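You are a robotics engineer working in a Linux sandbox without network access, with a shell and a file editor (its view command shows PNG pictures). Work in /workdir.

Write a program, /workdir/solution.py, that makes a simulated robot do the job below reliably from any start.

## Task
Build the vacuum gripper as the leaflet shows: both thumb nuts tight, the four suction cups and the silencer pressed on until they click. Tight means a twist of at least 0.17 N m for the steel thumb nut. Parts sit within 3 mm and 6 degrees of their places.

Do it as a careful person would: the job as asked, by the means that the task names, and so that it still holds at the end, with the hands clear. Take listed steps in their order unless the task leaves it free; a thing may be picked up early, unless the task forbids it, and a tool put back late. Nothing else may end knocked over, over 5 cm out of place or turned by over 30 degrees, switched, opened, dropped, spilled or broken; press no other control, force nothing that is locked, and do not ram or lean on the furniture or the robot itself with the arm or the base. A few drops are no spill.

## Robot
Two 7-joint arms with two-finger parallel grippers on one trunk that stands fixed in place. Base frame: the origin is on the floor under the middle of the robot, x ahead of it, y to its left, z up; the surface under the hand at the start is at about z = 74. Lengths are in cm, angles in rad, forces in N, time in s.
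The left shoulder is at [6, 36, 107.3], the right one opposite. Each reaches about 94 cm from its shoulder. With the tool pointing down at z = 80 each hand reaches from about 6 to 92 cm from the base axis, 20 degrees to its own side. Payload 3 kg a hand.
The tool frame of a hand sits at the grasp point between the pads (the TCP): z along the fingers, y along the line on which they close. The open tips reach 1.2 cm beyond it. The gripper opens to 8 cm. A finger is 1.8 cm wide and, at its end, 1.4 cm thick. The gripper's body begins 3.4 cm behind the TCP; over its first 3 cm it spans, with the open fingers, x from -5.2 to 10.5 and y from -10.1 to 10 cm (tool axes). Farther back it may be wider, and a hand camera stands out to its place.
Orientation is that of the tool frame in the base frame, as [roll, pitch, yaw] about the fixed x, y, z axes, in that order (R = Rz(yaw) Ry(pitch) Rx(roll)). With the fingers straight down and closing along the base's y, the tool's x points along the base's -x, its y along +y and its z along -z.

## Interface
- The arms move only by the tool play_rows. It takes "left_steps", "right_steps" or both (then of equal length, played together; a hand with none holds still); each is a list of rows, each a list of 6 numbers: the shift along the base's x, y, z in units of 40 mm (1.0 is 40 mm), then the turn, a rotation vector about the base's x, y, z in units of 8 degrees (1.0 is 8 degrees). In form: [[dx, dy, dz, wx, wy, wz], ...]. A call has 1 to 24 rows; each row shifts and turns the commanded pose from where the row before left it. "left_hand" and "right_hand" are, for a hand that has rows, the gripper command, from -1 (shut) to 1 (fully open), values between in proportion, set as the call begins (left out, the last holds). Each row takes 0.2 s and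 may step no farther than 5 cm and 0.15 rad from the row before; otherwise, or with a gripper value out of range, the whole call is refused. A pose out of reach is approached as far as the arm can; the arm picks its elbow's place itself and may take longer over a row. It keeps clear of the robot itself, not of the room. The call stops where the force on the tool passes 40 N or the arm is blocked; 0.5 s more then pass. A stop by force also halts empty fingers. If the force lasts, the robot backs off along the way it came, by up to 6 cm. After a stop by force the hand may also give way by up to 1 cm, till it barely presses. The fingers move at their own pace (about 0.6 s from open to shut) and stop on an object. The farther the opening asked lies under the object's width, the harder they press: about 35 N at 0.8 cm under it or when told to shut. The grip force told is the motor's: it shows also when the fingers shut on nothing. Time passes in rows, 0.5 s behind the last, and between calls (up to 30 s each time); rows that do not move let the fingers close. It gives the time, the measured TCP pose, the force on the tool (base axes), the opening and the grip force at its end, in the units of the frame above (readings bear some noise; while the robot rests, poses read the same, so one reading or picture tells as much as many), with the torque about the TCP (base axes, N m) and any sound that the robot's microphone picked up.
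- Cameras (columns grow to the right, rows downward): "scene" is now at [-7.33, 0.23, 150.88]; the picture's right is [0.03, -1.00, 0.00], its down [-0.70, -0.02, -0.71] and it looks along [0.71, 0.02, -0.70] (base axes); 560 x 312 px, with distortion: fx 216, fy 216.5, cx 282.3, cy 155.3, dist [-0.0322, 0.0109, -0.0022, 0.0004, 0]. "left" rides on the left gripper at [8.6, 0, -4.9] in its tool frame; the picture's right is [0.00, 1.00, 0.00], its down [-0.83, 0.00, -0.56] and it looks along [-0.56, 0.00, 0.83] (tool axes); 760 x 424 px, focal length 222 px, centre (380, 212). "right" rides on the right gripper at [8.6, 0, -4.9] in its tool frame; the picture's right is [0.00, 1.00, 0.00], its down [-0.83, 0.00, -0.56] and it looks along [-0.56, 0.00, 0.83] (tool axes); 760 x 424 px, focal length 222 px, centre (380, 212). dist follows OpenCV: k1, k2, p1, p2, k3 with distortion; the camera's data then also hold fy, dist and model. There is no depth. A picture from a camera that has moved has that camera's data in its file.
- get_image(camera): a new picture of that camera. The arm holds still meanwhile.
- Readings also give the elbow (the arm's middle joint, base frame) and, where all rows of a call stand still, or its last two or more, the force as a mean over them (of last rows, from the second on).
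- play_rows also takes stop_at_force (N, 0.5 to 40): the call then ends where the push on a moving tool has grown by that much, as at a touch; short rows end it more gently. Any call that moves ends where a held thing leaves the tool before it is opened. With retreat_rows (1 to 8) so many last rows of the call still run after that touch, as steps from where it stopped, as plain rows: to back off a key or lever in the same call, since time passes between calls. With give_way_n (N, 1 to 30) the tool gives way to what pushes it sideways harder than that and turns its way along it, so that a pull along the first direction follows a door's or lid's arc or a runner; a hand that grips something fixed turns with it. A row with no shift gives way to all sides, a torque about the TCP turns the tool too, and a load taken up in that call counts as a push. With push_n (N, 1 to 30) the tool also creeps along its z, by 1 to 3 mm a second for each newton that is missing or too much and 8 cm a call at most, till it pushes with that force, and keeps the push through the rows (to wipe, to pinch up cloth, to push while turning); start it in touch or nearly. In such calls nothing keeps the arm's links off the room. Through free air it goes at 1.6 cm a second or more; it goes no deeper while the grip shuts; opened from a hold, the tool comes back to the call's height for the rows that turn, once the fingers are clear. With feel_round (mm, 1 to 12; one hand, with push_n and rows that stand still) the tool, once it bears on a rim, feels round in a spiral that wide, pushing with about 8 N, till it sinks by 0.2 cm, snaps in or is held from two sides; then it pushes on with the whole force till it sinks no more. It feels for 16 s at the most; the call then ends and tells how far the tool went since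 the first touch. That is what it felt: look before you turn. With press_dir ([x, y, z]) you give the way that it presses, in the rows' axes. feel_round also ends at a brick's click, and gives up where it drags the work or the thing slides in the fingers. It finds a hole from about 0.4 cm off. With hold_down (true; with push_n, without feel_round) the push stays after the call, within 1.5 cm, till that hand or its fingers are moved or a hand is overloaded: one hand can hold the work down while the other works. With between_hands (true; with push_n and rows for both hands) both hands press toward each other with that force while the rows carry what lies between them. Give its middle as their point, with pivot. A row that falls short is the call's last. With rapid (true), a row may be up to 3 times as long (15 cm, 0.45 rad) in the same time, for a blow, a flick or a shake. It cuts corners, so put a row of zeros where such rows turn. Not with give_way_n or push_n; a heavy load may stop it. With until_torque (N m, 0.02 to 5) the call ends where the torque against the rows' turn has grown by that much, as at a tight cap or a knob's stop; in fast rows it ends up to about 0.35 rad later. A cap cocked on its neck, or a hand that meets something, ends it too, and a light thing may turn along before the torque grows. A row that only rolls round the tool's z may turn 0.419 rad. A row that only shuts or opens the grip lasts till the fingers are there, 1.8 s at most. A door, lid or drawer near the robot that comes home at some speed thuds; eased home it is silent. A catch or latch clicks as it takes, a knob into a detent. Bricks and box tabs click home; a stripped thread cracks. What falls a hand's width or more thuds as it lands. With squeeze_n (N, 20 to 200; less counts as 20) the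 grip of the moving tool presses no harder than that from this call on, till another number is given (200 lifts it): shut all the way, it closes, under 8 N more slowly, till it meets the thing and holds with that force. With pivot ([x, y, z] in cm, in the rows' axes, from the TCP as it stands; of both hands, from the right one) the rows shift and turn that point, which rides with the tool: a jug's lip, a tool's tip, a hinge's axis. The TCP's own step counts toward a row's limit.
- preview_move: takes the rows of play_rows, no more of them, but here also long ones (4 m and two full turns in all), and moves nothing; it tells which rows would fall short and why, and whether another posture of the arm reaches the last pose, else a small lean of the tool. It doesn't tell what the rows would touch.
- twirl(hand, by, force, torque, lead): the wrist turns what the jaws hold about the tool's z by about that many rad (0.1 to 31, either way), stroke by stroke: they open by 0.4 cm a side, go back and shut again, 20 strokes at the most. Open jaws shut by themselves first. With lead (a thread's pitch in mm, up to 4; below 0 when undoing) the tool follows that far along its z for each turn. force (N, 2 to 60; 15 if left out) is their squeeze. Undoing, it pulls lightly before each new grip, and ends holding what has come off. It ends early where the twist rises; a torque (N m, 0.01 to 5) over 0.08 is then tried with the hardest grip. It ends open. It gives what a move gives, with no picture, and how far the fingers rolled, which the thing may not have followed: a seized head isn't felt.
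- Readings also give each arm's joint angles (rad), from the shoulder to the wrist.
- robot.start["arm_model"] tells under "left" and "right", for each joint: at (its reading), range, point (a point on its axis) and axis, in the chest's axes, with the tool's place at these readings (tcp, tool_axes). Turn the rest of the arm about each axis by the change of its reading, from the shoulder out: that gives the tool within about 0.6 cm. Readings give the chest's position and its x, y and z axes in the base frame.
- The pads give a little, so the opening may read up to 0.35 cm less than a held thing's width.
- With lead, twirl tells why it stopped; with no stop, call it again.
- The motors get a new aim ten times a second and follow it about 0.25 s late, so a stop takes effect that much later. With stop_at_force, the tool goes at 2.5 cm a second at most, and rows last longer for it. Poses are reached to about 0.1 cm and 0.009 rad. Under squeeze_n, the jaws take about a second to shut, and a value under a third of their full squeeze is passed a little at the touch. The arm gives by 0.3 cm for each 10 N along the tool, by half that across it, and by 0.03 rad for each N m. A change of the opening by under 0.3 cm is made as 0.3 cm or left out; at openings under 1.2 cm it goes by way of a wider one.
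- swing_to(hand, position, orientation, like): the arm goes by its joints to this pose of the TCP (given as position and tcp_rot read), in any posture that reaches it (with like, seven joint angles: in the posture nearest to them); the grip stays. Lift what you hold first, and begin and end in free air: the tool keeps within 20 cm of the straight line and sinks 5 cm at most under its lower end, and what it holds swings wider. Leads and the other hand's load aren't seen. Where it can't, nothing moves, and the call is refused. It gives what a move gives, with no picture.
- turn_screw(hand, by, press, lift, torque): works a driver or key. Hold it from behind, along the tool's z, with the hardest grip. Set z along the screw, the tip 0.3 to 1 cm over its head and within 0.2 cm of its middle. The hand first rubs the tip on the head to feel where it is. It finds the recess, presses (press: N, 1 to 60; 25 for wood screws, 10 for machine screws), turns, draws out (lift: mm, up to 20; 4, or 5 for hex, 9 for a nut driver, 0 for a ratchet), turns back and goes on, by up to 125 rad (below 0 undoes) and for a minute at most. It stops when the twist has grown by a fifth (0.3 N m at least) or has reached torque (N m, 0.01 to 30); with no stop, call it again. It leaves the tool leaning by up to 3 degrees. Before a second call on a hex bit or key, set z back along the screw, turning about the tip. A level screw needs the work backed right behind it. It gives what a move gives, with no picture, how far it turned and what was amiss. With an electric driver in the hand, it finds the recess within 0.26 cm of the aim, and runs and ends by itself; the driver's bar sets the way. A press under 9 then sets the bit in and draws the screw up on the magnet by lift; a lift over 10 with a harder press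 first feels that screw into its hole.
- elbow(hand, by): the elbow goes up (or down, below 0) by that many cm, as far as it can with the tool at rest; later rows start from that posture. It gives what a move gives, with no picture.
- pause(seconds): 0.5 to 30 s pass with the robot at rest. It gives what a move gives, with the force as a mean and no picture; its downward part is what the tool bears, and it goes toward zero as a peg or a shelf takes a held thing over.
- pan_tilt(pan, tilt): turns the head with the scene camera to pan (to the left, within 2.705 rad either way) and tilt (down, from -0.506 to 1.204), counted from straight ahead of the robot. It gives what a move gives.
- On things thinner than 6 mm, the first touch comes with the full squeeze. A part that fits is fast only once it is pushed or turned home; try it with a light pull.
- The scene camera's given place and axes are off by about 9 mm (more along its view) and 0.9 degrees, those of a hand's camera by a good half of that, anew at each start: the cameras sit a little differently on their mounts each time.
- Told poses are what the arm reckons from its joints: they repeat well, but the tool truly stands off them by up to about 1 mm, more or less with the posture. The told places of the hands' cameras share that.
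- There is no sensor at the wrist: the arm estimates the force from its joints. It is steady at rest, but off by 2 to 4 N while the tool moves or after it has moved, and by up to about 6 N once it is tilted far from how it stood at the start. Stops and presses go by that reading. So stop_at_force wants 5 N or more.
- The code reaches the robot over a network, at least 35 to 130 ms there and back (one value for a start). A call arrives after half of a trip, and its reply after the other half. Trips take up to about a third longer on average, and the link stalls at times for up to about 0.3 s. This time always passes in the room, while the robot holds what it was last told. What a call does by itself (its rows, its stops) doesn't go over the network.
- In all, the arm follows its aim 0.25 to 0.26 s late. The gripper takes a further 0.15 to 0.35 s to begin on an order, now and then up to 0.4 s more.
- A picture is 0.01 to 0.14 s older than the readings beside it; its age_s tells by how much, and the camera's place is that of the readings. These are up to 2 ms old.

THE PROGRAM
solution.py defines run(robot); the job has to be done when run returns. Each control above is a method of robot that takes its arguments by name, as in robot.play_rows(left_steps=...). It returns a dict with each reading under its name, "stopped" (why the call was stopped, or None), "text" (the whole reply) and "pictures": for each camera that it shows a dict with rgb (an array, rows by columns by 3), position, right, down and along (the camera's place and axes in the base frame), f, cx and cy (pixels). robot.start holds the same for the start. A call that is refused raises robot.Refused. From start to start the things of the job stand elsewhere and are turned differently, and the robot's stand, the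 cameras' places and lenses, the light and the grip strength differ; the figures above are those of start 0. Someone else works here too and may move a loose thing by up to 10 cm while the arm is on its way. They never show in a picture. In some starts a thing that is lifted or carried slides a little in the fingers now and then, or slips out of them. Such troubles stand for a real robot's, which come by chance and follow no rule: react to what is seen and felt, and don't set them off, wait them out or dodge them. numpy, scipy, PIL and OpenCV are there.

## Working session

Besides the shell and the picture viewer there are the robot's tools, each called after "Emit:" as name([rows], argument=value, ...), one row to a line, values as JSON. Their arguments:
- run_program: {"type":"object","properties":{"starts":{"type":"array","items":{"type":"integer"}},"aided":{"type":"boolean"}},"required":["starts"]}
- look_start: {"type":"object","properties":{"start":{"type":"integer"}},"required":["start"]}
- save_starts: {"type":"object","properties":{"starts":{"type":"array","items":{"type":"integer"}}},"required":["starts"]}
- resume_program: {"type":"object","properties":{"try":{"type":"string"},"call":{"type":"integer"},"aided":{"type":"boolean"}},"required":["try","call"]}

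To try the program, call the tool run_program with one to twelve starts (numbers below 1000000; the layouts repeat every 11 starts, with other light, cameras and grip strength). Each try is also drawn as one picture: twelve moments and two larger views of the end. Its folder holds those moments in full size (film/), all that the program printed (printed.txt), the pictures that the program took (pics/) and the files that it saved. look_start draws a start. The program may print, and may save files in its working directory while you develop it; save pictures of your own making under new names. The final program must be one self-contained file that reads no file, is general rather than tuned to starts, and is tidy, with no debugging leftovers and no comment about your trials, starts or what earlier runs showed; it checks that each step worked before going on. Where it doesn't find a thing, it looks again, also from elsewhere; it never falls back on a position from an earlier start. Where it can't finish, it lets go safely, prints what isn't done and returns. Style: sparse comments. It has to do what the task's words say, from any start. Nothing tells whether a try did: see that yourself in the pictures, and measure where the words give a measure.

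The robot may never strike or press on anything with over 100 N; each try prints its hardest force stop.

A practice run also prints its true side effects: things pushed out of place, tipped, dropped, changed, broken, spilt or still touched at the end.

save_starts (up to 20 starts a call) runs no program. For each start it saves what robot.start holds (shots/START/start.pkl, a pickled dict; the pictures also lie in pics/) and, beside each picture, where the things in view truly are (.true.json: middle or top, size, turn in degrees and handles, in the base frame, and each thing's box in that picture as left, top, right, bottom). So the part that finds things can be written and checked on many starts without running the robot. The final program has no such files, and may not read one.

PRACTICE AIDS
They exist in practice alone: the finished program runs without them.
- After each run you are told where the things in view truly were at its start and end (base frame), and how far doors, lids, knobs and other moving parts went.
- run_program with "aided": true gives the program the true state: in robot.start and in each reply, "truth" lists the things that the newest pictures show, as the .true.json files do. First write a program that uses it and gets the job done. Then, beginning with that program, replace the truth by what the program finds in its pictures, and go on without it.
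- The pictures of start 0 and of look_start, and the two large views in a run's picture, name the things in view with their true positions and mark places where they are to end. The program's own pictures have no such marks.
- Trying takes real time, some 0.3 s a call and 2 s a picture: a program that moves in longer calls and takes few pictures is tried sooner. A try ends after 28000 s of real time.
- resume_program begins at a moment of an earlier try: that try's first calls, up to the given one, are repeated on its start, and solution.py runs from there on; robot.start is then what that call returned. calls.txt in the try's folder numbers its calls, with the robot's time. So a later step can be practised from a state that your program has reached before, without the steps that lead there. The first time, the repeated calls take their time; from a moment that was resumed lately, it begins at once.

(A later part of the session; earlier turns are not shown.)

```bash
cd /workdir/dev; cat p4_find.py
```

```text
# ---------------------------------------------------------------- finding things

CELL = 0.4
CELLS = grid(np.arange(48, 108, CELL), np.arange(-68, 68, CELL), [TABLE])[:, :, 0]
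VOXEL, ROOM, ROOM_SIZE = 0.25, np.array([52, -62, TABLE]), np.array([192, 496, 30])
STEPS = [("stem", [pose(p=(x, y, 1.0)) for x, y in SOCKETS]), ("bar", [pose(p=(x, y, DECK)) for x, y in STUDS]),
         ("nut", [pose(p=(x, y, DECK + 1)) for x, y in STUDS]), ("cup", [pose(p=(x, y, 4.4)) for x, y in SOCKETS]),
         ("silencer", [pose(p=(*PORT, DECK - 1.2))])]
# How far above its seat a part stops sliding and has to be screwed or pressed.
CATCH = {"stem": 0.0, "bar": 0.0, "nut": 0.6, "cup": 0.15, "silencer": 0.45}
TURNED = ("stem", "cup", "silencer")
IN_REACH = np.hypot(CELLS[..., 0] - 6, abs(CELLS[..., 1]) - 36) < 95


def voxel_index(points):
    return tuple(np.moveaxis(np.clip(np.rint((points - ROOM) / VOXEL).astype(int), 0, ROOM_SIZE - 1), -1, 0))


def cell_index(points):
    index = np.rint((points[..., :2] - CELLS[0, 0, :2]) / CELL).astype(int)
    return tuple(np.clip(index[..., k], 0, CELLS.shape[k] - 1) for k in (0, 1))


def distance_map(points):
    free = np.ones(CELLS.shape[:2], bool)
    free[cell_index(points)] = False
    return ndimage.distance_transform_edt(free) * CELL


def table_top(views):
    """Map of the table's top; the views then ignore whatever lies beyond it."""
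    labels, _ = ndimage.label(ndimage.binary_opening(evidence(views, ["any"], CELLS)[0] < 0.35, np.ones((5, 5))))
    bare = labels == np.bincount(labels[labels > 0]).argmax()
    top = cv2.fillConvexPoly(np.zeros(bare.shape, np.uint8), cv2.convexHull(np.argwhere(bare)[:, ::-1]), 1) > 0
    for view in views:
        pixels = grid(*(np.arange(n) for n in view.usable.shape))[..., ::-1].reshape(-1, 2)
        view.usable = view.usable & top[cell_index(view.back_project(pixels, TABLE))].reshape(view.usable.shape)
    return top


def rest_poses(kind):
    """The ways in which a turned part can lie on a level top, with its middle over the origin."""
    shape = SHAPES[kind]
    slant = {"cup": 1.36, "stem": 1.645}.get(kind, np.pi / 2)
    turns = [np.eye(3), rot(X * np.pi)] + [rot(Z * a) @ rot(Y * slant) for a in ROUND]
    rim = np.vstack([r * radial(ROUND) + z * Z for r, z in shape.profile])
    return [pose(R, [*-(R @ shape.middle)[:2], -(rim @ R[2]).min()]) for R in turns]


def settle(thing):
    """Puts a part that is nearly at rest on the table exactly so; any other is astray."""
    thing.astray = True
    for rest in [np.eye(4)] if thing.kind == "bar" else rest_poses(thing.kind)[:3 if thing.kind in TURNED else 2]:
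        T = pose(rot(Z * heading(thing.axis)), [*thing.middle[:2], TABLE]) @ rest
        if T[:3, 2] @ thing.T[:3, 2] > np.cos(0.2) and abs(apply(T, thing.shape.middle)[2] - thing.middle[2]) < 0.4:
            thing.T, thing.astray = T, False


def refit(views, thing, others, slack=0.4, starts=()):
    """Fits a resting thing, if need be from starts to either side, and keeps the best match."""
    others, tries = [t for t in others if t is not thing], []
    along = unit(thing.T[:3, 0 if thing.upright else 2] * [1, 1, 0] + 1e-3 * X)
    sides = (0 * along, along, -along, np.cross(Z, along), np.cross(along, Z))
    for T in starts or [shifted(thing.T, slack * d) for d in sides]:
        tries.append(thing.at(T))
        fit(views, {tries[-1]: FLAT}, others, reaches=(5, 4, 3, 2, 2))
        if tries[-1].support > 0.8:
            break
    best = max(tries, key=lambda t: t.support)
    thing.T, thing.support = best.T, best.support


def nearest_views(views, point):
    return sorted(views, key=lambda view: -evidence([view], [], point)[0])[:6]


def find_flat(views, kind, count, known, slots=()):
    """Places where the top face of a manifold, bar or nut stands out against the table."""
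    shape, height = SHAPES[kind], {"manifold": DECK, "bar": 1.0, "nut": 1.4}[kind]
    kinds = ["any", "bar", "cup", "stem", "silencer"]
    solid, dark, *colours, _ = (np.nan_to_num(e) for e in evidence(views, kinds, CELLS + height * Z))
    inner = {"manifold": solid ** 2, "bar": solid * (solid + dark) / 2, "nut": solid ** 2 - 2 * sum(colours)}[kind]
    outer = solid ** 2
    if known:
        gap = distance_map(np.vstack([thing.cloud for thing in known]))
        inner, outer = np.where(gap < 0.1, 0, inner), np.where(gap < 0.5, 0.3, outer)
    n = int((np.hypot(*np.maximum(shape.high, -shape.low)[:2]) + 1.2) / CELL)
    patch = grid(*[CELL * np.arange(-n, n + 1)] * 2, [0.5])[:, :, 0]
    best, angles = np.full(solid.shape, -1.0), np.zeros(solid.shape)
    for angle in np.arange(0, {"manifold": 2 * np.pi, "bar": np.pi, "nut": 0.01}[kind], np.radians(5)):
        d = shape.distance(patch @ rot(Z * angle))
        face, ring = d < -0.15, (d > 0.2) & (d < 0.8)
        score = cv2.filter2D(inner.astype(np.float32), -1, face / face.sum()) - \
            cv2.filter2D(outer.astype(np.float32), -1, ring / ring.sum())
        angles[score > best] = angle
        best = np.maximum(best, score)
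    best, found = best * IN_REACH, []
    while len(found) < count + 3 and best.max() > 0.3 and sum(t.support + t.score > 1.35 for t in found) < count:
        k = np.unravel_index(best.argmax(), best.shape)
        thing = Thing(kind, pose(rot(Z * angles[k]), CELLS[k]), slots=slots)
        thing.score = best[k]
        best[thing.distance(CELLS + 0.5 * Z) < (4.0 if kind == "manifold" else 1.0)] = -1
        near = nearest_views(views, thing.middle)
        refit(near, thing, known + found, 0.5)
        if kind == "nut":
            refit(near, thing, known + found, starts=[thing.T, turned(thing.T, np.pi * X, thing.middle)])
        found.append(thing)
    return best_of(found, count)


def identify(views, kind, spot, known):
    """The pose that best explains a coloured part near a spot: on the table or else on top of something."""
    shape, spacing, low = SHAPES[kind], 0.2, spot - [4.6, 4.6, 0.8]
    block = np.nan_to_num(evidence(views, [kind], low + grid(*(spacing * np.arange(n) for n in (47, 47, 40))))[0])
    core, shell = shape.layer(-9, -0.12, 0.3), shape.layer(0.15, 0.5, 0.4)
    tried = []
    for level in (0.0, 1.8, 0.9):
        places = spot + grid(*[np.arange(-1.6, 1.7, spacing)] * 2, [level]).reshape(-1, 3)
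        options = []
        for T in rest_poses(kind):
            inside, around = (block[tuple(np.rint((places[:, None] + apply(T, p) - low) / spacing).astype(int).T)].mean(0)
                              for p in (core, shell))
            score = inside - 0.5 * around
            options.append(Thing(kind, shifted(T, places[score.argmax()])))
            options[-1].score = score.max() - 0.15 * (level > 0)
        lying = np.argmax([t.score for t in options[2:]])
        for k in [0, 1] + [2 + (lying + d) % len(ROUND) for d in (0, 16, 2, 18, -2, 14, 8, 24)]:
            if options[k].score > max(t.score for t in options) - 0.25:
                fit(views, {options[k]: LOOSE if level else FLAT}, known, reaches=(5, 4, 3, 2))
                tried.append(options[k])
                if options[k].support > 0.82:
                    return options[k]
        best = max(tried, key=lambda t: t.support + t.score)
        refit(views, best, known)
        if best.support > 0.72:
            break
    return best


def find_coloured(views, kind, count, known):
    """Stems, cups or silencers, each with the way it lies."""
    cells, found = np.stack([CELLS + h * Z for h in (0.8, 1.7, 2.6)]), []
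    heat = ndimage.uniform_filter(np.nan_to_num(evidence(views, [kind], cells)[0]), (1, 2, 2))
    heat = IN_REACH * (heat - 0.8 * ndimage.uniform_filter(heat, (1, 15, 15)))
    for thing in known:
        if thing.kind == kind:
            heat[thing.distance(cells) < 1.2] = 0
    for _ in range(count + 5):
        if heat.max() < 0.25 or sum(t.support > 0.72 for t in found) >= count:
            break
        spot = cells[np.unravel_index(heat.argmax(), heat.shape)] * [1, 1, 0] + TABLE * Z
        thing = identify(nearest_views(views, spot + Z), kind, spot, known + found)
        heat[(thing.distance(cells) < 0.9) | (np.linalg.norm((cells - spot)[..., :2], axis=-1) < 1.1)] = 0
        if thing.support > 0.45 and all(np.linalg.norm(t.middle - thing.middle) > 1.0 for t in known + found if t.kind == kind):
            settle(thing)
            found.append(thing)
    return best_of(found, count)


def masked(views, kind, known):
    """The views without the known things that could be taken for this kind of part."""
    views = [copy.copy(view) for view in views]
    for view in views:
        usable = view.usable.astype(np.uint8)
        for thing in known:
            pixels, c = view.project(thing.cloud)
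            if (thing.kind == kind or len(thing.shape.profile)) and c[:, 2].min() > 3:
                cv2.fillConvexPoly(usable, cv2.convexHull(np.rint(pixels).astype(np.int32)), 0)
        view.usable = cv2.erode(usable, np.ones((5, 5))) > 0
    return views


def unexplained(views, kind):
    """How much the room over the table looks like a kind of part."""
    block = np.zeros(ROOM_SIZE, np.float32)
    plane = ROOM + VOXEL * grid(*map(np.arange, ROOM_SIZE[:2]), [0])[:, :, 0]
    for k in range(1, ROOM_SIZE[2] - 1):
        share, seen = evidence(views, ["caps" if kind == "silencer" else kind], plane + k * VOXEL * Z)
        block[1:-1, 1:-1, k] = (np.nan_to_num(share) * seen / (seen + 0.5) * IN_REACH[cell_index(plane)])[1:-1, 1:-1]
    return block


def rim_match(views, R, centres):
    """How well the pictures' edges run along the rim of a nut's near face, for many poses at once."""
    total, seen = 0.0, 0.5
    for view in views:
        sight = view.T[:3, 3] - centres
        faces = centres + R[..., 2] * np.where((sight * R[..., 2]).sum(-1, keepdims=True) > 0, 0.7, -0.2)
        pixels = view.project(faces[..., None, :] + 1.25 * radial(ROUND[::2]) @ R.swapaxes(-1, -2))[0]
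        along = unit(np.roll(pixels, 1, -2) - np.roll(pixels, -1, -2)) @ [1, -1j]
        w = abs((unit(sight) * R[..., 2]).sum(-1)) * (20 / np.maximum(np.linalg.norm(sight, axis=-1), 20)) ** 2
        total = total + w * (view.sample(view.grain, pixels) * along ** 2).real.mean(-1)
        seen = seen + w * view.sample(view.usable, pixels).mean(-1)
    return total / seen


class Search:
    """Looks for a part at any height and tilt: by its colour or, for the shiny nut, by its rim."""

    def __init__(self, views, kind, known, background):
        self.kind, self.shape, self.known, self.random = kind, SHAPES[kind], known, np.random.default_rng(0)
        self.views, self.masked = views, masked(views, kind, known)
        self.likeness = np.maximum(unexplained(self.masked, kind) - background, 0)
        self.solid = np.zeros(ROOM_SIZE, np.float32)
        self.solid[..., 0] = 1
        for thing in known:
            self.solid[voxel_index(apply(thing.T, thing.shape.layer(-9, -0.1, 0.2)))] = 1
        self.likeness *= 1 - self.solid
        shows = 1.25 * radial(ROUND) + 1.4 * Z if kind == "nut" else self.shape.layer(-9, -0.1, 0.2)
        if kind == "silencer":
            shows = shows[abs(shows[:, 2] - 2.4) > 0.65]
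        self.shows, self.around, self.core = (self.random.permutation(p)[:48] - self.shape.middle for p in
                                              (shows, self.shape.layer(0.2, 0.5, 0.3), self.shape.layer(-9, -0.15, 0.2)))

    def scores(self, R, centres):
        def share(block, points):
            return block[voxel_index(centres[..., None, :] + points @ R.swapaxes(-1, -2))].mean(-1)

        if self.kind == "nut":
            return rim_match(self.masked, R, centres) - 1.5 * share(self.solid, self.core)
        return share(self.likeness, self.shows) - 0.5 * share(self.likeness, self.around) - 1.5 * share(self.solid, self.core)

    def jiggled(self, R, centres, step, n):
        """For each pose, itself and n - 1 poses near it."""
        half = (self.shape.high - self.shape.low) / 2
        noise = step * self.random.normal(size=(2, len(R), n, 3)) * (np.arange(n) > 0)[:, None]
        turns = Rotation.from_rotvec((noise[0] / np.sqrt(half @ half - half ** 2)).reshape(-1, 3)).as_matrix()
        return R[:, None] @ turns.reshape(-1, n, 3, 3), centres[:, None] + noise[1] * half ** 0.5 @ R.swapaxes(1, 2)

    def likely(self):
        """Unlike turns and centres that score well, best first."""
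        seeds, best = ROOM + VOXEL * np.argwhere(self.likeness >= 0.6 * self.likeness.max()), []
        for _ in range(60):
            R = Rotation.from_quat(self.random.normal(size=(5000, 4))).as_matrix()
            centres = self.random.choice(seeds, len(R)) - (R @ self.random.choice(self.shows, len(R))[..., None])[..., 0]
            best += [(R[k], centres[k]) for k in np.argsort(-self.scores(R, centres))[:8]]
        R, centres = map(np.array, zip(*best))
        R, centres = np.r_[R, R * [1, -1, -1]], np.r_[centres, centres + 0.5 * R[..., 2] * (self.kind == "nut")]
        for step in 0.35 * 0.8 ** np.arange(9):
            R, centres = self.jiggled(R, centres, step, 20)
            winners = np.arange(len(R)), self.scores(R, centres).argmax(1)
            R, centres = R[winners], centres[winners]
        chosen, axes = [], R[..., 0 if self.kind == "bar" else 2]
        for k in np.argsort(-self.scores(R, centres)):
            if all(np.linalg.norm(centres[k] - centres[j]) > 0.6 or axes[k] @ axes[j] < 0.85 for j in chosen):
                chosen.append(k)
        return R[chosen], centres[chosen]

    def fitted(self, R, centre):
        R = R * [1, -1, -1] if self.kind == "bar" and R[2, 2] < 0 else R
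        thing = Thing(self.kind, pose(R, centre - R @ self.shape.middle))
        thing.astray = True
        for reaches in ((5, 4), (3, 2, 2)):
            fit(nearest_views(self.views, centre), {thing: LOOSE}, self.known, reaches)
        thing.score = self.scores(thing.T[:3, :3], thing.middle)
        return thing

    def find(self, least):
        found = [self.fitted(R, centre) for R, centre in itertools.islice(zip(*self.likely()), 20)]
        for _ in range(3):
            best = max(found, key=lambda t: t.support + t.score)
            if best.support < 0.8 and best.score > 0.25:
                R, centres = self.jiggled(best.T[None, :3, :3], best.middle[None], 0.3, 10)
                found += map(self.fitted, R[0], centres[0])
        self.tried = sorted(found, key=lambda t: -t.support - t.score)  #dbg
        found = best_of([t for t in found if t.support > max(least, 0.7 * (self.kind == "nut")) and t.score > 0.25], 1)
        for thing in found:
            settle(thing)
        return found


def best_of(things, count):
    return sorted([t for t in things if t.support + t.score > 1.0], key=lambda t: -t.support - t.score)[:count]


class Slot:
    """A place on the manifold, and the part that sits there."""

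    def __init__(self, kind, place):
        self.kind, self.place = kind, place
        self.filled = self.fast = False
        self.proud = 0.0

    def part(self, manifold):
        return Thing(self.kind, shifted(manifold.T @ self.place, max(self.proud, 0) * Z))


class Bench:
    """What stands where."""

    def __init__(self):
        self.slots = [Slot(kind, place) for kind, places in STEPS for place in places]
        self.manifold, self.loose, self.carried = None, [], None
        self.fixed = self.top = None
        self.first_views, self.first_things, self.backgrounds = [], [], {}

    def seat(self, slot):
        return self.manifold.T @ slot.place

    def things(self):
        return [self.manifold] + self.loose

    def pieces(self, without=None):
        return [t for t in self.manifold.pieces(without) + self.loose if t is not without]

    def obstacles(self, without=None):
        fixed = self.fixed.copy()
        if without in self.loose and (floor := without.cloud[:, 2].min()) > TABLE + 0.5:
            under = without.distance(fixed) < 6
            fixed[under, 2] = np.minimum(fixed[under, 2], floor)
        return np.vstack([fixed] + [t.cloud for t in self.pieces(without)])

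    def next_slots(self):
        """The unfinished places of the leaflet's first unfinished step."""
        todo = [slot for slot in self.slots if not slot.fast]
        return [slot for slot in todo if slot.kind == todo[0].kind]

    def lacking(self):
        """How many parts of each kind are neither mounted nor found."""
        known = [t.kind for t in self.loose + [self.carried] if t] + [slot.kind for slot in self.slots if slot.filled]
        return {kind: len(places) - known.count(kind) for kind, places in STEPS if known.count(kind) < len(places)}

    def inspect(self, views, slot):
        """Takes back what is believed of a slot where the pictures say otherwise."""
        seat = self.seat(slot)
        if slot.kind in ("bar", "nut"):
            tries = [Thing(slot.kind, shifted(seat, h * Z)) for h in np.arange(0, CATCH[slot.kind] + 0.1, 0.3)]
            for part in tries:
                fit(views, {part: SEATED}, self.pieces(slot), reaches=(8, 6, 4, 3, 2))
            part = max(tries, key=lambda t: t.support)
            missing = part.support < 0.5 and not (slot.fast and slot.kind == "nut")
            if part.support > 0.65 and part.T[2, 3] > seat[2, 3] + 0.25:
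                slot.proud, slot.fast = part.T[2, 3] - seat[2, 3], False
            self.seen = (self.manifold.support, part.support, part.T[:3, 3] - seat[:3, 3])  #dbg
        else:
            core = apply(seat, SHAPES[slot.kind].layer(-9, -0.15, 0.3))
            share = evidence(views, [slot.kind], core[core[:, 2] > TABLE + DECK + 1.1])[0]
            missing = np.mean(np.nan_to_num(share, nan=1.0)) < 0.2
            self.seen = (self.manifold.support, np.mean(np.nan_to_num(share, nan=1.0)))  #dbg
        if missing:
            slot.filled = slot.fast = False

    def find_fallen(self, views, kind):
        """Takes note of a part that has dropped onto or into a place meant for it."""
        found = []
        for slot, height in itertools.product(self.next_slots(), (0.2, 0.8, 1.6, 2.5)):
            if slot.kind == kind and not slot.filled:
                found.append((Thing(kind, shifted(self.seat(slot), height * Z)), slot))
                fit(nearest_views(views, found[-1][0].middle), {found[-1][0]: LOOSE}, self.pieces())
        for part, slot in sorted(found, key=lambda f: -f[0].support)[:1]:
            offset = (part.T - self.seat(slot))[:3, 3]
            if part.support < 0.62:
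                break
            if part.upright and np.hypot(*offset[:2]) < 0.2 and offset[2] < CATCH[kind] + 0.3:
                slot.filled, slot.proud = True, offset[2]
            else:
                part.astray = True
                self.loose.append(part)

    def background(self, kind):
        """What looked like this kind of part at the outset without being one."""
        if kind not in self.backgrounds:
            self.backgrounds[kind] = unexplained(masked(self.first_views, kind, self.first_things), kind)
        return self.backgrounds[kind]

    def update(self, views):
        """Finds everything anew; returns whether all that is needed was seen."""
        first = not self.first_views
        if first:
            align_cameras(views)
        self.top = table_top(views)
        self.manifold, self.loose = next(iter(find_flat(views, "manifold", 1, [], self.slots)), None), []
        if self.manifold is None:
            return False
        clamped = any(slot.kind == "nut" and slot.fast for slot in self.slots)
        for slot in self.slots:
            if slot.filled and not (clamped and slot.kind in ("stem", "bar")):
                self.inspect(nearest_views(views, self.manifold.middle), slot)
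        for least in (0.7, 0.5):
            for kind in ("bar", "stem", "nut", "cup", "silencer"):
                if kind in self.lacking():
                    finder = find_coloured if kind in TURNED else find_flat
                    self.loose += finder(views, kind, self.lacking()[kind], self.pieces())
                    if first:
                        fit(views, {t: FLAT for t in self.things()}, reaches=(6, 5, 3, 2, 2), calibrate=True)
            for thing in [self.manifold] + self.loose:
                refit(nearest_views(views, thing.middle), thing, self.things())
            self.loose = [t for t in self.loose if t.support > least]
            for kind in [] if first else self.lacking():
                self.find_fallen(views, kind)
                if kind in self.lacking():
                    self.loose += Search(views, kind, self.pieces(), self.background(kind)).find(least)
            if not self.lacking():
                break
        if first:
            self.first_views, self.first_things = list(views), [t.at(t.T) for t in self.pieces()]
        self.map_fixed(views)
        return not self.lacking()

    def map_fixed(self, views):
        """Points on the holders and on the leaflet, which leans back from its foot."""
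        solid = (evidence(views, ["any"], CELLS + 0.4 * Z)[0] > 0.85) & ndimage.binary_erosion(self.top, iterations=3)
        solid &= distance_map(np.vstack([t.cloud for t in self.pieces()])) > 0.7
        labels, n = ndimage.label(ndimage.binary_opening(solid, np.ones((4, 4))))
        clouds = [np.zeros((0, 3))]
        for k in range(1, n + 1):
            area = ndimage.binary_fill_holes(labels == k)
            tall = np.ptp(CELLS[area], axis=0).max() > 20 or CELLS[area][:, 0].max() > 100
            if tall:
                depth = np.maximum.accumulate(area, axis=0).cumsum(0) * CELL
                area, height = depth > 0, 2 * depth
            else:
                height = np.full(area.shape, 1.8)
            rim = area & ~ndimage.binary_erosion(area, border_value=1)
            area[1::2] = area[:, 1::2] = False
            clouds += [CELLS[m] + f * height[m, None] * Z for m, f in ((area, 1), (rim, 1), (rim, 0.6), (rim, 0.2))]
        self.fixed = np.vstack(clouds)
```

```bash
cd /workdir/dev; cat p5_plan.py
```

```text
# ---------------------------------------------------------------- planning

# Height of the pads' middle on a part's axis, and its width there. An end grip leaves room for a second hand.
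GRIPS = {"stem": (2.05, 1.2), "nut": (0.95, 2.5), "cup": (1.0, 2.4), "silencer": (2.2, 1.5)}
END_GRIPS = {"stem": (0.2, 1.6), "cup": (0.1, 1.5), "nut": (-0.2, 1.4), "silencer": (-0.05, 0.56)}
TAKE_OVER = {"stem": 2.7, "cup": 2.4, "nut": 2.05, "silencer": 3.1}
YAWS = np.arange(24) * np.pi / 12
LEANS = [(pitch, 0) for pitch in (0, -0.2, 0.2, -0.35, -0.5, -0.62, -0.72, -0.82)] + \
    list(itertools.product((0, -0.2, -0.4), (-0.08, 0.08)))
PAD = 0.55


def odd_holds(thing):
    """Holds across and along a part that leans or lies in a tight place, also off its middle."""
    found, length = [], np.ptp(thing.cloud @ thing.axis)
    for turn, skew in itertools.product(YAWS[::6], (0, 0.35, -0.35)):
        yaw = heading(thing.axis) + turn + skew
        R = rot(Z * yaw)
        local = (thing.cloud - thing.middle) @ R
        span = 0.6 + abs(thing.axis @ R[:, 0]) * max(length / 2 - 0.9, 0)
        for off, up in itertools.product((0, 0.5, -0.5, 1, -1), (0, 0.45)):
            slab = local[abs(local[:, 0] - off * span) < 0.9]
            (_, y, z), width = (slab.min(0) + slab.max(0)) / 2, np.ptp(slab[:, 1])
            if width < 6:
                cost = 1.5 * abs(off) + 4 * abs(skew) + 2 * up + 0.4 * width
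                found.append((thing.middle + R @ (off * span, y, z + up), [yaw], width, cost))
    return found


def eased(thing):
    """The turn in which to let a part go, so that one that is astray comes to lie properly."""
    z = thing.T[:3, 2]
    lying = abs(z[2]) < 0.75 and thing.kind in TURNED
    v = swing(z, unit(z * [1, 1, 0]) if lying else Z * np.copysign(1, z[2] + 0.5 * (thing.kind == "nut")))
    return rot(thing.astray * unit(v) * min(np.linalg.norm(v), 0.7)) @ thing.T[:3, :3]


class Grasp:
    """A pose of one hand round something of a given width."""

    def __init__(self, arm, T, width, cost=0.0, thing=None):
        self.arm, self.T, self.width, self.cost, self.thing = arm, T, width, cost, thing
        self.opening = max(width, 1.3) + 0.9
        self.hold = thing and inv(T) @ thing.T
        self.balked = False

    def room(self, points):
        """How far the open hand stays from the points, and all but its fingers from the table."""
        boxes, wrist = hand_boxes(self.opening), self.arm.wrist(self.T)[0]
        near = apply(inv(self.T), points[np.linalg.norm(points - self.T[:3, 3], axis=1) < 17])
        return min(box_distance(boxes, near).min(initial=9), apply(self.T, corners(boxes[6:]))[:, 2].min() - TABLE - 0.3,
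                   np.linalg.norm(points - wrist, axis=1).min() - WRIST, wrist[2] - WRIST - TABLE)


class Planner:
    def __init__(self, bot, bench):
        self.bot, self.bench = bot, bench
        self.random, self.variety = np.random.default_rng(0), 0.0

    def cheapest(self, options, points):
        """The grasps that touch nothing, best first; after troubles the order is varied."""
        queue = [(g.cost + self.variety * self.random.random(), k, False) for k, g in enumerate(options) if g.cost < np.inf]
        heapq.heapify(queue)
        while queue:
            cost, k, checked = heapq.heappop(queue)
            if checked:
                options[k].cost = cost
                yield options[k]
            elif (room := options[k].room(points)) > 0.22:
                heapq.heappush(queue, (cost + 1.5 * max(1.2 - room, 0), k, True))

    def holds(self, thing, by_end):
        """Where a thing can be taken: point, yaws of the tool (None for any), width, cost."""
        T, shape = thing.T, thing.shape
        if thing.kind == "manifold":
            nuts = [slot for slot in self.bench.slots if slot.kind == "nut"]
            return [(apply(T, (*slot.place[:2, 3], 3.7)), None, 2.5 if slot.filled else 0.6, 0) for slot in nuts]
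        if thing.astray:
            return odd_holds(thing)
        if thing.kind == "bar":
            return [(apply(T, (x, 0, 0.95)), heading(T[:3, 0]) + YAWS[::12], 2.2, abs(x) / 2) for x in (0, -2, 2, -4.4, 4.4)]
        height, width = (END_GRIPS if by_end else GRIPS)[thing.kind]
        point, along = apply(T, Z * height), heading(T[:3, 2])
        if abs(T[2, 2]) > 0.8:
            return [(point, None, width, 0)] + [(point + 0.8 * Z, None, width, 2.5)] * (thing.kind == "stem")
        if by_end:
            return [(point, [along], width, 0)]
        return [(point + d * T[:3, 2], along + YAWS[::12], width, abs(d)) for d in (0, 0.6, -0.6, 1.2, -1.2)] + \
            [(thing.middle, along + YAWS[6::12], shape.high[2], 1.5)]

    def grasps(self, thing, arms, leans=LEANS[:1], by_end=False, points=None):
        options, floor = [], max(thing.cloud[:, 2].min(), TABLE)
        for arm, (pitch, roll), (point, yaws, width, cost) in itertools.product(arms, leans, self.holds(thing, by_end)):
            if roll and yaws is None:
                continue
            T = np.array([backed(tool(point, yaw, pitch, roll), PAD)
                          for yaw in (heading(point - arm.shoulder) + YAWS if yaws is None else yaws)])
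            tips = TIP * np.cos(pitch) + 0.9 * abs(np.sin(pitch)) + (width / 2 + 1.6) * abs(roll)
            T[:, 2, 3] = np.maximum(T[:, 2, 3], floor + 0.26 + tips)
            costs = cost + 3 * abs(pitch) + 15 * abs(roll) + arm.strain(T, -0.3 if len(leans) > 1 else 0.8)
            options += [Grasp(arm, pose_, width, c, thing) for pose_, c in zip(T, costs) if c < np.inf]
        return self.cheapest(options, self.bench.obstacles(thing) if points is None else points)

    def settings(self, grasp, poses, points):
        """The tool poses that bring a held thing to one of the given poses, best first."""
        T = np.array(poses) @ inv(grasp.hold)
        costs = grasp.arm.strain(T) + 0.1 * abs(grasp.arm.wrist(T)[2] - grasp.arm.wrist(grasp.T)[2])
        options = zip(T, costs, map(grasp.thing.at, poses))
        return self.cheapest([Grasp(grasp.arm, pose_, grasp.width, c, thing) for pose_, c, thing in options], points)

    def seating(self, grasp, slots):
        """The best slot for a held part, with the tool pose there; or None."""
        points, found = self.bench.obstacles(grasp.thing), []
        for slot in slots:
            seats = [self.bench.seat(slot) @ pose(rot(Z * a)) for a in YAWS[::12 if slot.kind == "bar" else 1]]
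            found += [(setting, slot) for setting in itertools.islice(self.settings(grasp, seats, points), 1)]
        return min(found, key=lambda f: f[0].cost + 0.5 * len(self.servers(f[1])), default=None)

    def servers(self, slot):
        return [arm for arm in self.bot.arms if arm.gets_to(self.bench.seat(slot)[:3, 3] + 1.3 * Z)]

    def takers(self, thing):
        """The arms that could do the next thing with a loose part."""
        slots = [slot for slot in self.bench.slots if slot.kind == thing.kind and not slot.filled]
        arms = [arm for arm in self.bot.arms if any(arm in self.servers(slot) for slot in slots)] or self.bot.arms
        if not thing.toppled:
            return arms
        return [self.bot.other(arm) for arm in arms] if thing.kind == "silencer" else self.bot.arms

    def direct(self, parts, slots):
        """The best grasp from which one of the parts can be mounted, or None."""
        found = []
        for part in parts:
            for arm in self.takers(part) if part.upright and not part.astray else []:
                for grasp in itertools.islice(self.grasps(part, [arm]), 4):
                    balanced = abs(grasp.hold[0, 3]) < 2.5
                    if balanced and (seating := self.seating(grasp, slots)):
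                        found.append((grasp.cost + seating[0].cost + 0.5 * arm.parked, grasp))
                        break
        return min(found, key=lambda f: f[0], default=[None, None])[1]

    def outlook(self):
        """The obstacles that will stand once all is built."""
        bench = self.bench
        return np.vstack([bench.fixed, bench.manifold.cloud] + [slot.part(bench.manifold).cloud for slot in bench.slots])

    def walled_in(self, thing):
        """Whether the parts to be mounted would leave no way to take this one."""
        near = thing.kind != "stem" and self.bench.manifold.distance(thing.cloud).min() < 12
        return near and not any(self.grasps(thing, self.bot.arms, LEANS, points=self.outlook()))

    def spot(self, grasp, avoid=np.zeros((0, 3))):
        """Tool pose that sets a held part down in a free place, or None."""
        bench, R, astray = self.bench, eased(grasp.thing), grasp.thing.astray
        part = Thing(grasp.thing.kind, pose(R))
        part.T = shifted(part.T, -part.middle * [1, 1, 0] - part.cloud[:, 2].min() * Z)
        if astray:
            low = apply(part.T @ inv(grasp.hold), corners(hand_boxes(grasp.opening)))[:, 2]
            part.T = shifted(part.T, Z * max(0.2, 0.3 - low[:48].min(), 0.7 - low[48:].min()))
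            if part.cloud[:, 2].min() > 4:
                return None
        points, takers = bench.obstacles(grasp.thing), self.takers(part)
        later = np.vstack([points, self.outlook()])
        gap = np.minimum(distance_map(np.vstack([points, avoid])), ndimage.distance_transform_edt(bench.top) * CELL - 2)
        reach = [arm.gets_to(CELLS + 2 * Z, 3.0) for arm in self.bot.arms]
        cost = 0.03 * np.linalg.norm(CELLS - bench.manifold.middle, axis=-1) - np.minimum(gap, 6) - \
            0.4 * np.minimum(distance_map(np.vstack([bench.manifold.cloud, avoid])), 10) - 0.7 * np.all(reach, 0)
        cost[~np.any([r for r, arm in zip(reach, self.bot.arms) if arm in takers], 0) | (gap < 2.6)] = np.inf
        cost[~grasp.arm.gets_to(CELLS + 2 * Z, 3.0 - 14 * np.hypot(*(R @ grasp.hold[2, :3])[:2]))] = np.inf
        for _ in range(40):
            if cost.min() == np.inf:
                break
            cell = CELLS[np.unravel_index(cost.argmin(), cost.shape)]
            cost[np.linalg.norm(CELLS - cell, axis=-1) < 2.5] = np.inf
            poses = [pose(rot(Z * a), cell) @ part.T for a in YAWS]
            poses = [T for T in poses if gap[cell_index(apply(T, part.shape.cloud))].min() > 1.4]
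            for setting in itertools.islice(self.settings(grasp, poses, points), 6) if poses else []:
                if astray or any(part.toppled or abs(g.hold[0, 3]) < 1
                                 for g in self.grasps(setting.thing, takers, by_end=part.toppled, points=later)):
                    return setting
        return None

    def relay(self, thing, avoid=np.zeros((0, 3))):
        """A grasp and a tool pose that move a part to a better place, or None."""
        found = []
        for arm in self.bot.arms:
            for grasp in itertools.islice(self.grasps(thing, [arm], LEANS), 0, 30 if thing.astray else 7, 3):
                if setting := self.spot(grasp, avoid):
                    found.append((grasp, setting))
                    break
        return min(found, key=lambda f: f[0].cost + f[1].cost, default=None)

    def meetings(self, grasp):
        """Pairs of tool poses in which the other hand can take a part along its axis, best first."""
        giver, taker = grasp.arm, self.bot.other(grasp.arm)
        z, point = -grasp.hold[:3, 2], apply(grasp.hold, Z * TAKE_OVER[grasp.thing.kind])
        across, found = unit((Z - z) * [1, 0, 1]), []
        own = np.column_stack([across, Y, np.cross(across, Y)])
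        gap = np.minimum(distance_map(self.bench.obstacles()), ndimage.distance_transform_edt(self.bench.top) * CELL - 2)
        places = grid((62, 66, 70), (0, 6, -6), [95]).reshape(-1, 3)
        freest = max(places, key=lambda p: gap[cell_index(p)] - 0.2 * abs(p[1]))
        for y in (Y, -Y):
            x = unit(np.cross(y, z))
            if x[2] < -0.3:
                continue
            for angle, skew, (place, cost) in itertools.product(YAWS, (0, 0.4, -0.4), ((freest, 0), ((58, 0, 95), 0.2))):
                world = rot(Z * skew) @ rot(Y * angle) @ np.column_stack([-giver.out * Y, X, giver.out * Z])
                A = pose(world @ own.T, place)
                B = A @ pose(np.column_stack([x, np.cross(z, x), z]), point)
                lean = sum(0.5 * T[2, 2] - 0.3 * T[0, 2] + 0.3 * abs(T[2, 1]) for T in (A, B))
                found.append((giver.strain(A, 3) + taker.strain(B, 3) + lean + cost + 0.5 * abs(skew), A, B))
        return [(A, B) for cost, A, B in sorted(found, key=lambda f: f[0]) if cost < np.inf]

    def haul(self):
        """How to pull the manifold into reach: grasp, shift, ground that it sweeps, parts in its way."""
        bench, manifold, found = self.bench, self.bench.manifold, []
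        outline = manifold.cloud[manifold.shape.cloud[:, 2] == 0]
        seats = np.array([bench.seat(slot)[:3, 3] + 1.3 * Z for slot in bench.slots])
        gap = np.minimum(distance_map(bench.fixed), ndimage.distance_transform_edt(bench.top) * CELL - 1)
        gaps = [distance_map(thing.cloud) for thing in bench.loose]
        middles = np.array([thing.middle for thing in bench.loose]).reshape(-1, 3)
        for arm in self.bot.arms:
            grasp = next(self.grasps(manifold, [arm], LEANS), None)
            for shift in grid(np.arange(-26, 3, 2), np.arange(-20, 21, 2), [0]).reshape(-1, 3) if grasp else []:
                if arm.strain(shifted(grasp.T, shift), -0.3) == np.inf:
                    continue
                ways = [trail(manifold, backed(grasp.T, -PAD)[:3, 3], shift, play) for play in (0.2, 1.1)]
                ends = np.vstack([apply(way[-1], seats) for way in ways])
                servers = [a for a in self.bot.arms if a.gets_to(ends, 2.2).all()]
                if not servers:
                    continue
                swept = np.vstack([apply(T, outline) for way in ways for T in way[1:]])
                cells = cell_index(swept)
                if gap[cells].min() < min(1.0, gap[cell_index(outline)].min()):
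                    continue
                blocking = [thing for thing, g in zip(bench.loose, gaps) if g[cells].min() < 1.0]
                unreached = ~np.any([a.gets_to(middles) for a in servers], 0)
                cost = grasp.cost + 0.06 * np.linalg.norm(shift) + 1.3 * len(blocking) + 0.8 * unreached.sum()
                found.append((cost, grasp, shift, swept, blocking))
        return min(found, key=lambda f: f[0], default=[None])[1:]


def trail(manifold, pin, shift, play):
    """The motions of the manifold while it is pulled by one point and swings in behind it."""
    n = int(np.linalg.norm(shift) / 1.5) + 1
    motions = [np.eye(4)]
    for k in range(1, n + 1):
        lever = (apply(motions[-1], pin) - apply(motions[-1] @ manifold.T, (0.5, 0, 0))) * [1, 1, 0]
        angle = play * np.cross(lever, shift / n)[2] / (22 + lever @ lever)
        motions.append(turned(shifted(motions[-1], shift / n), Z * angle, pin + shift * k / n))
    return motions
```

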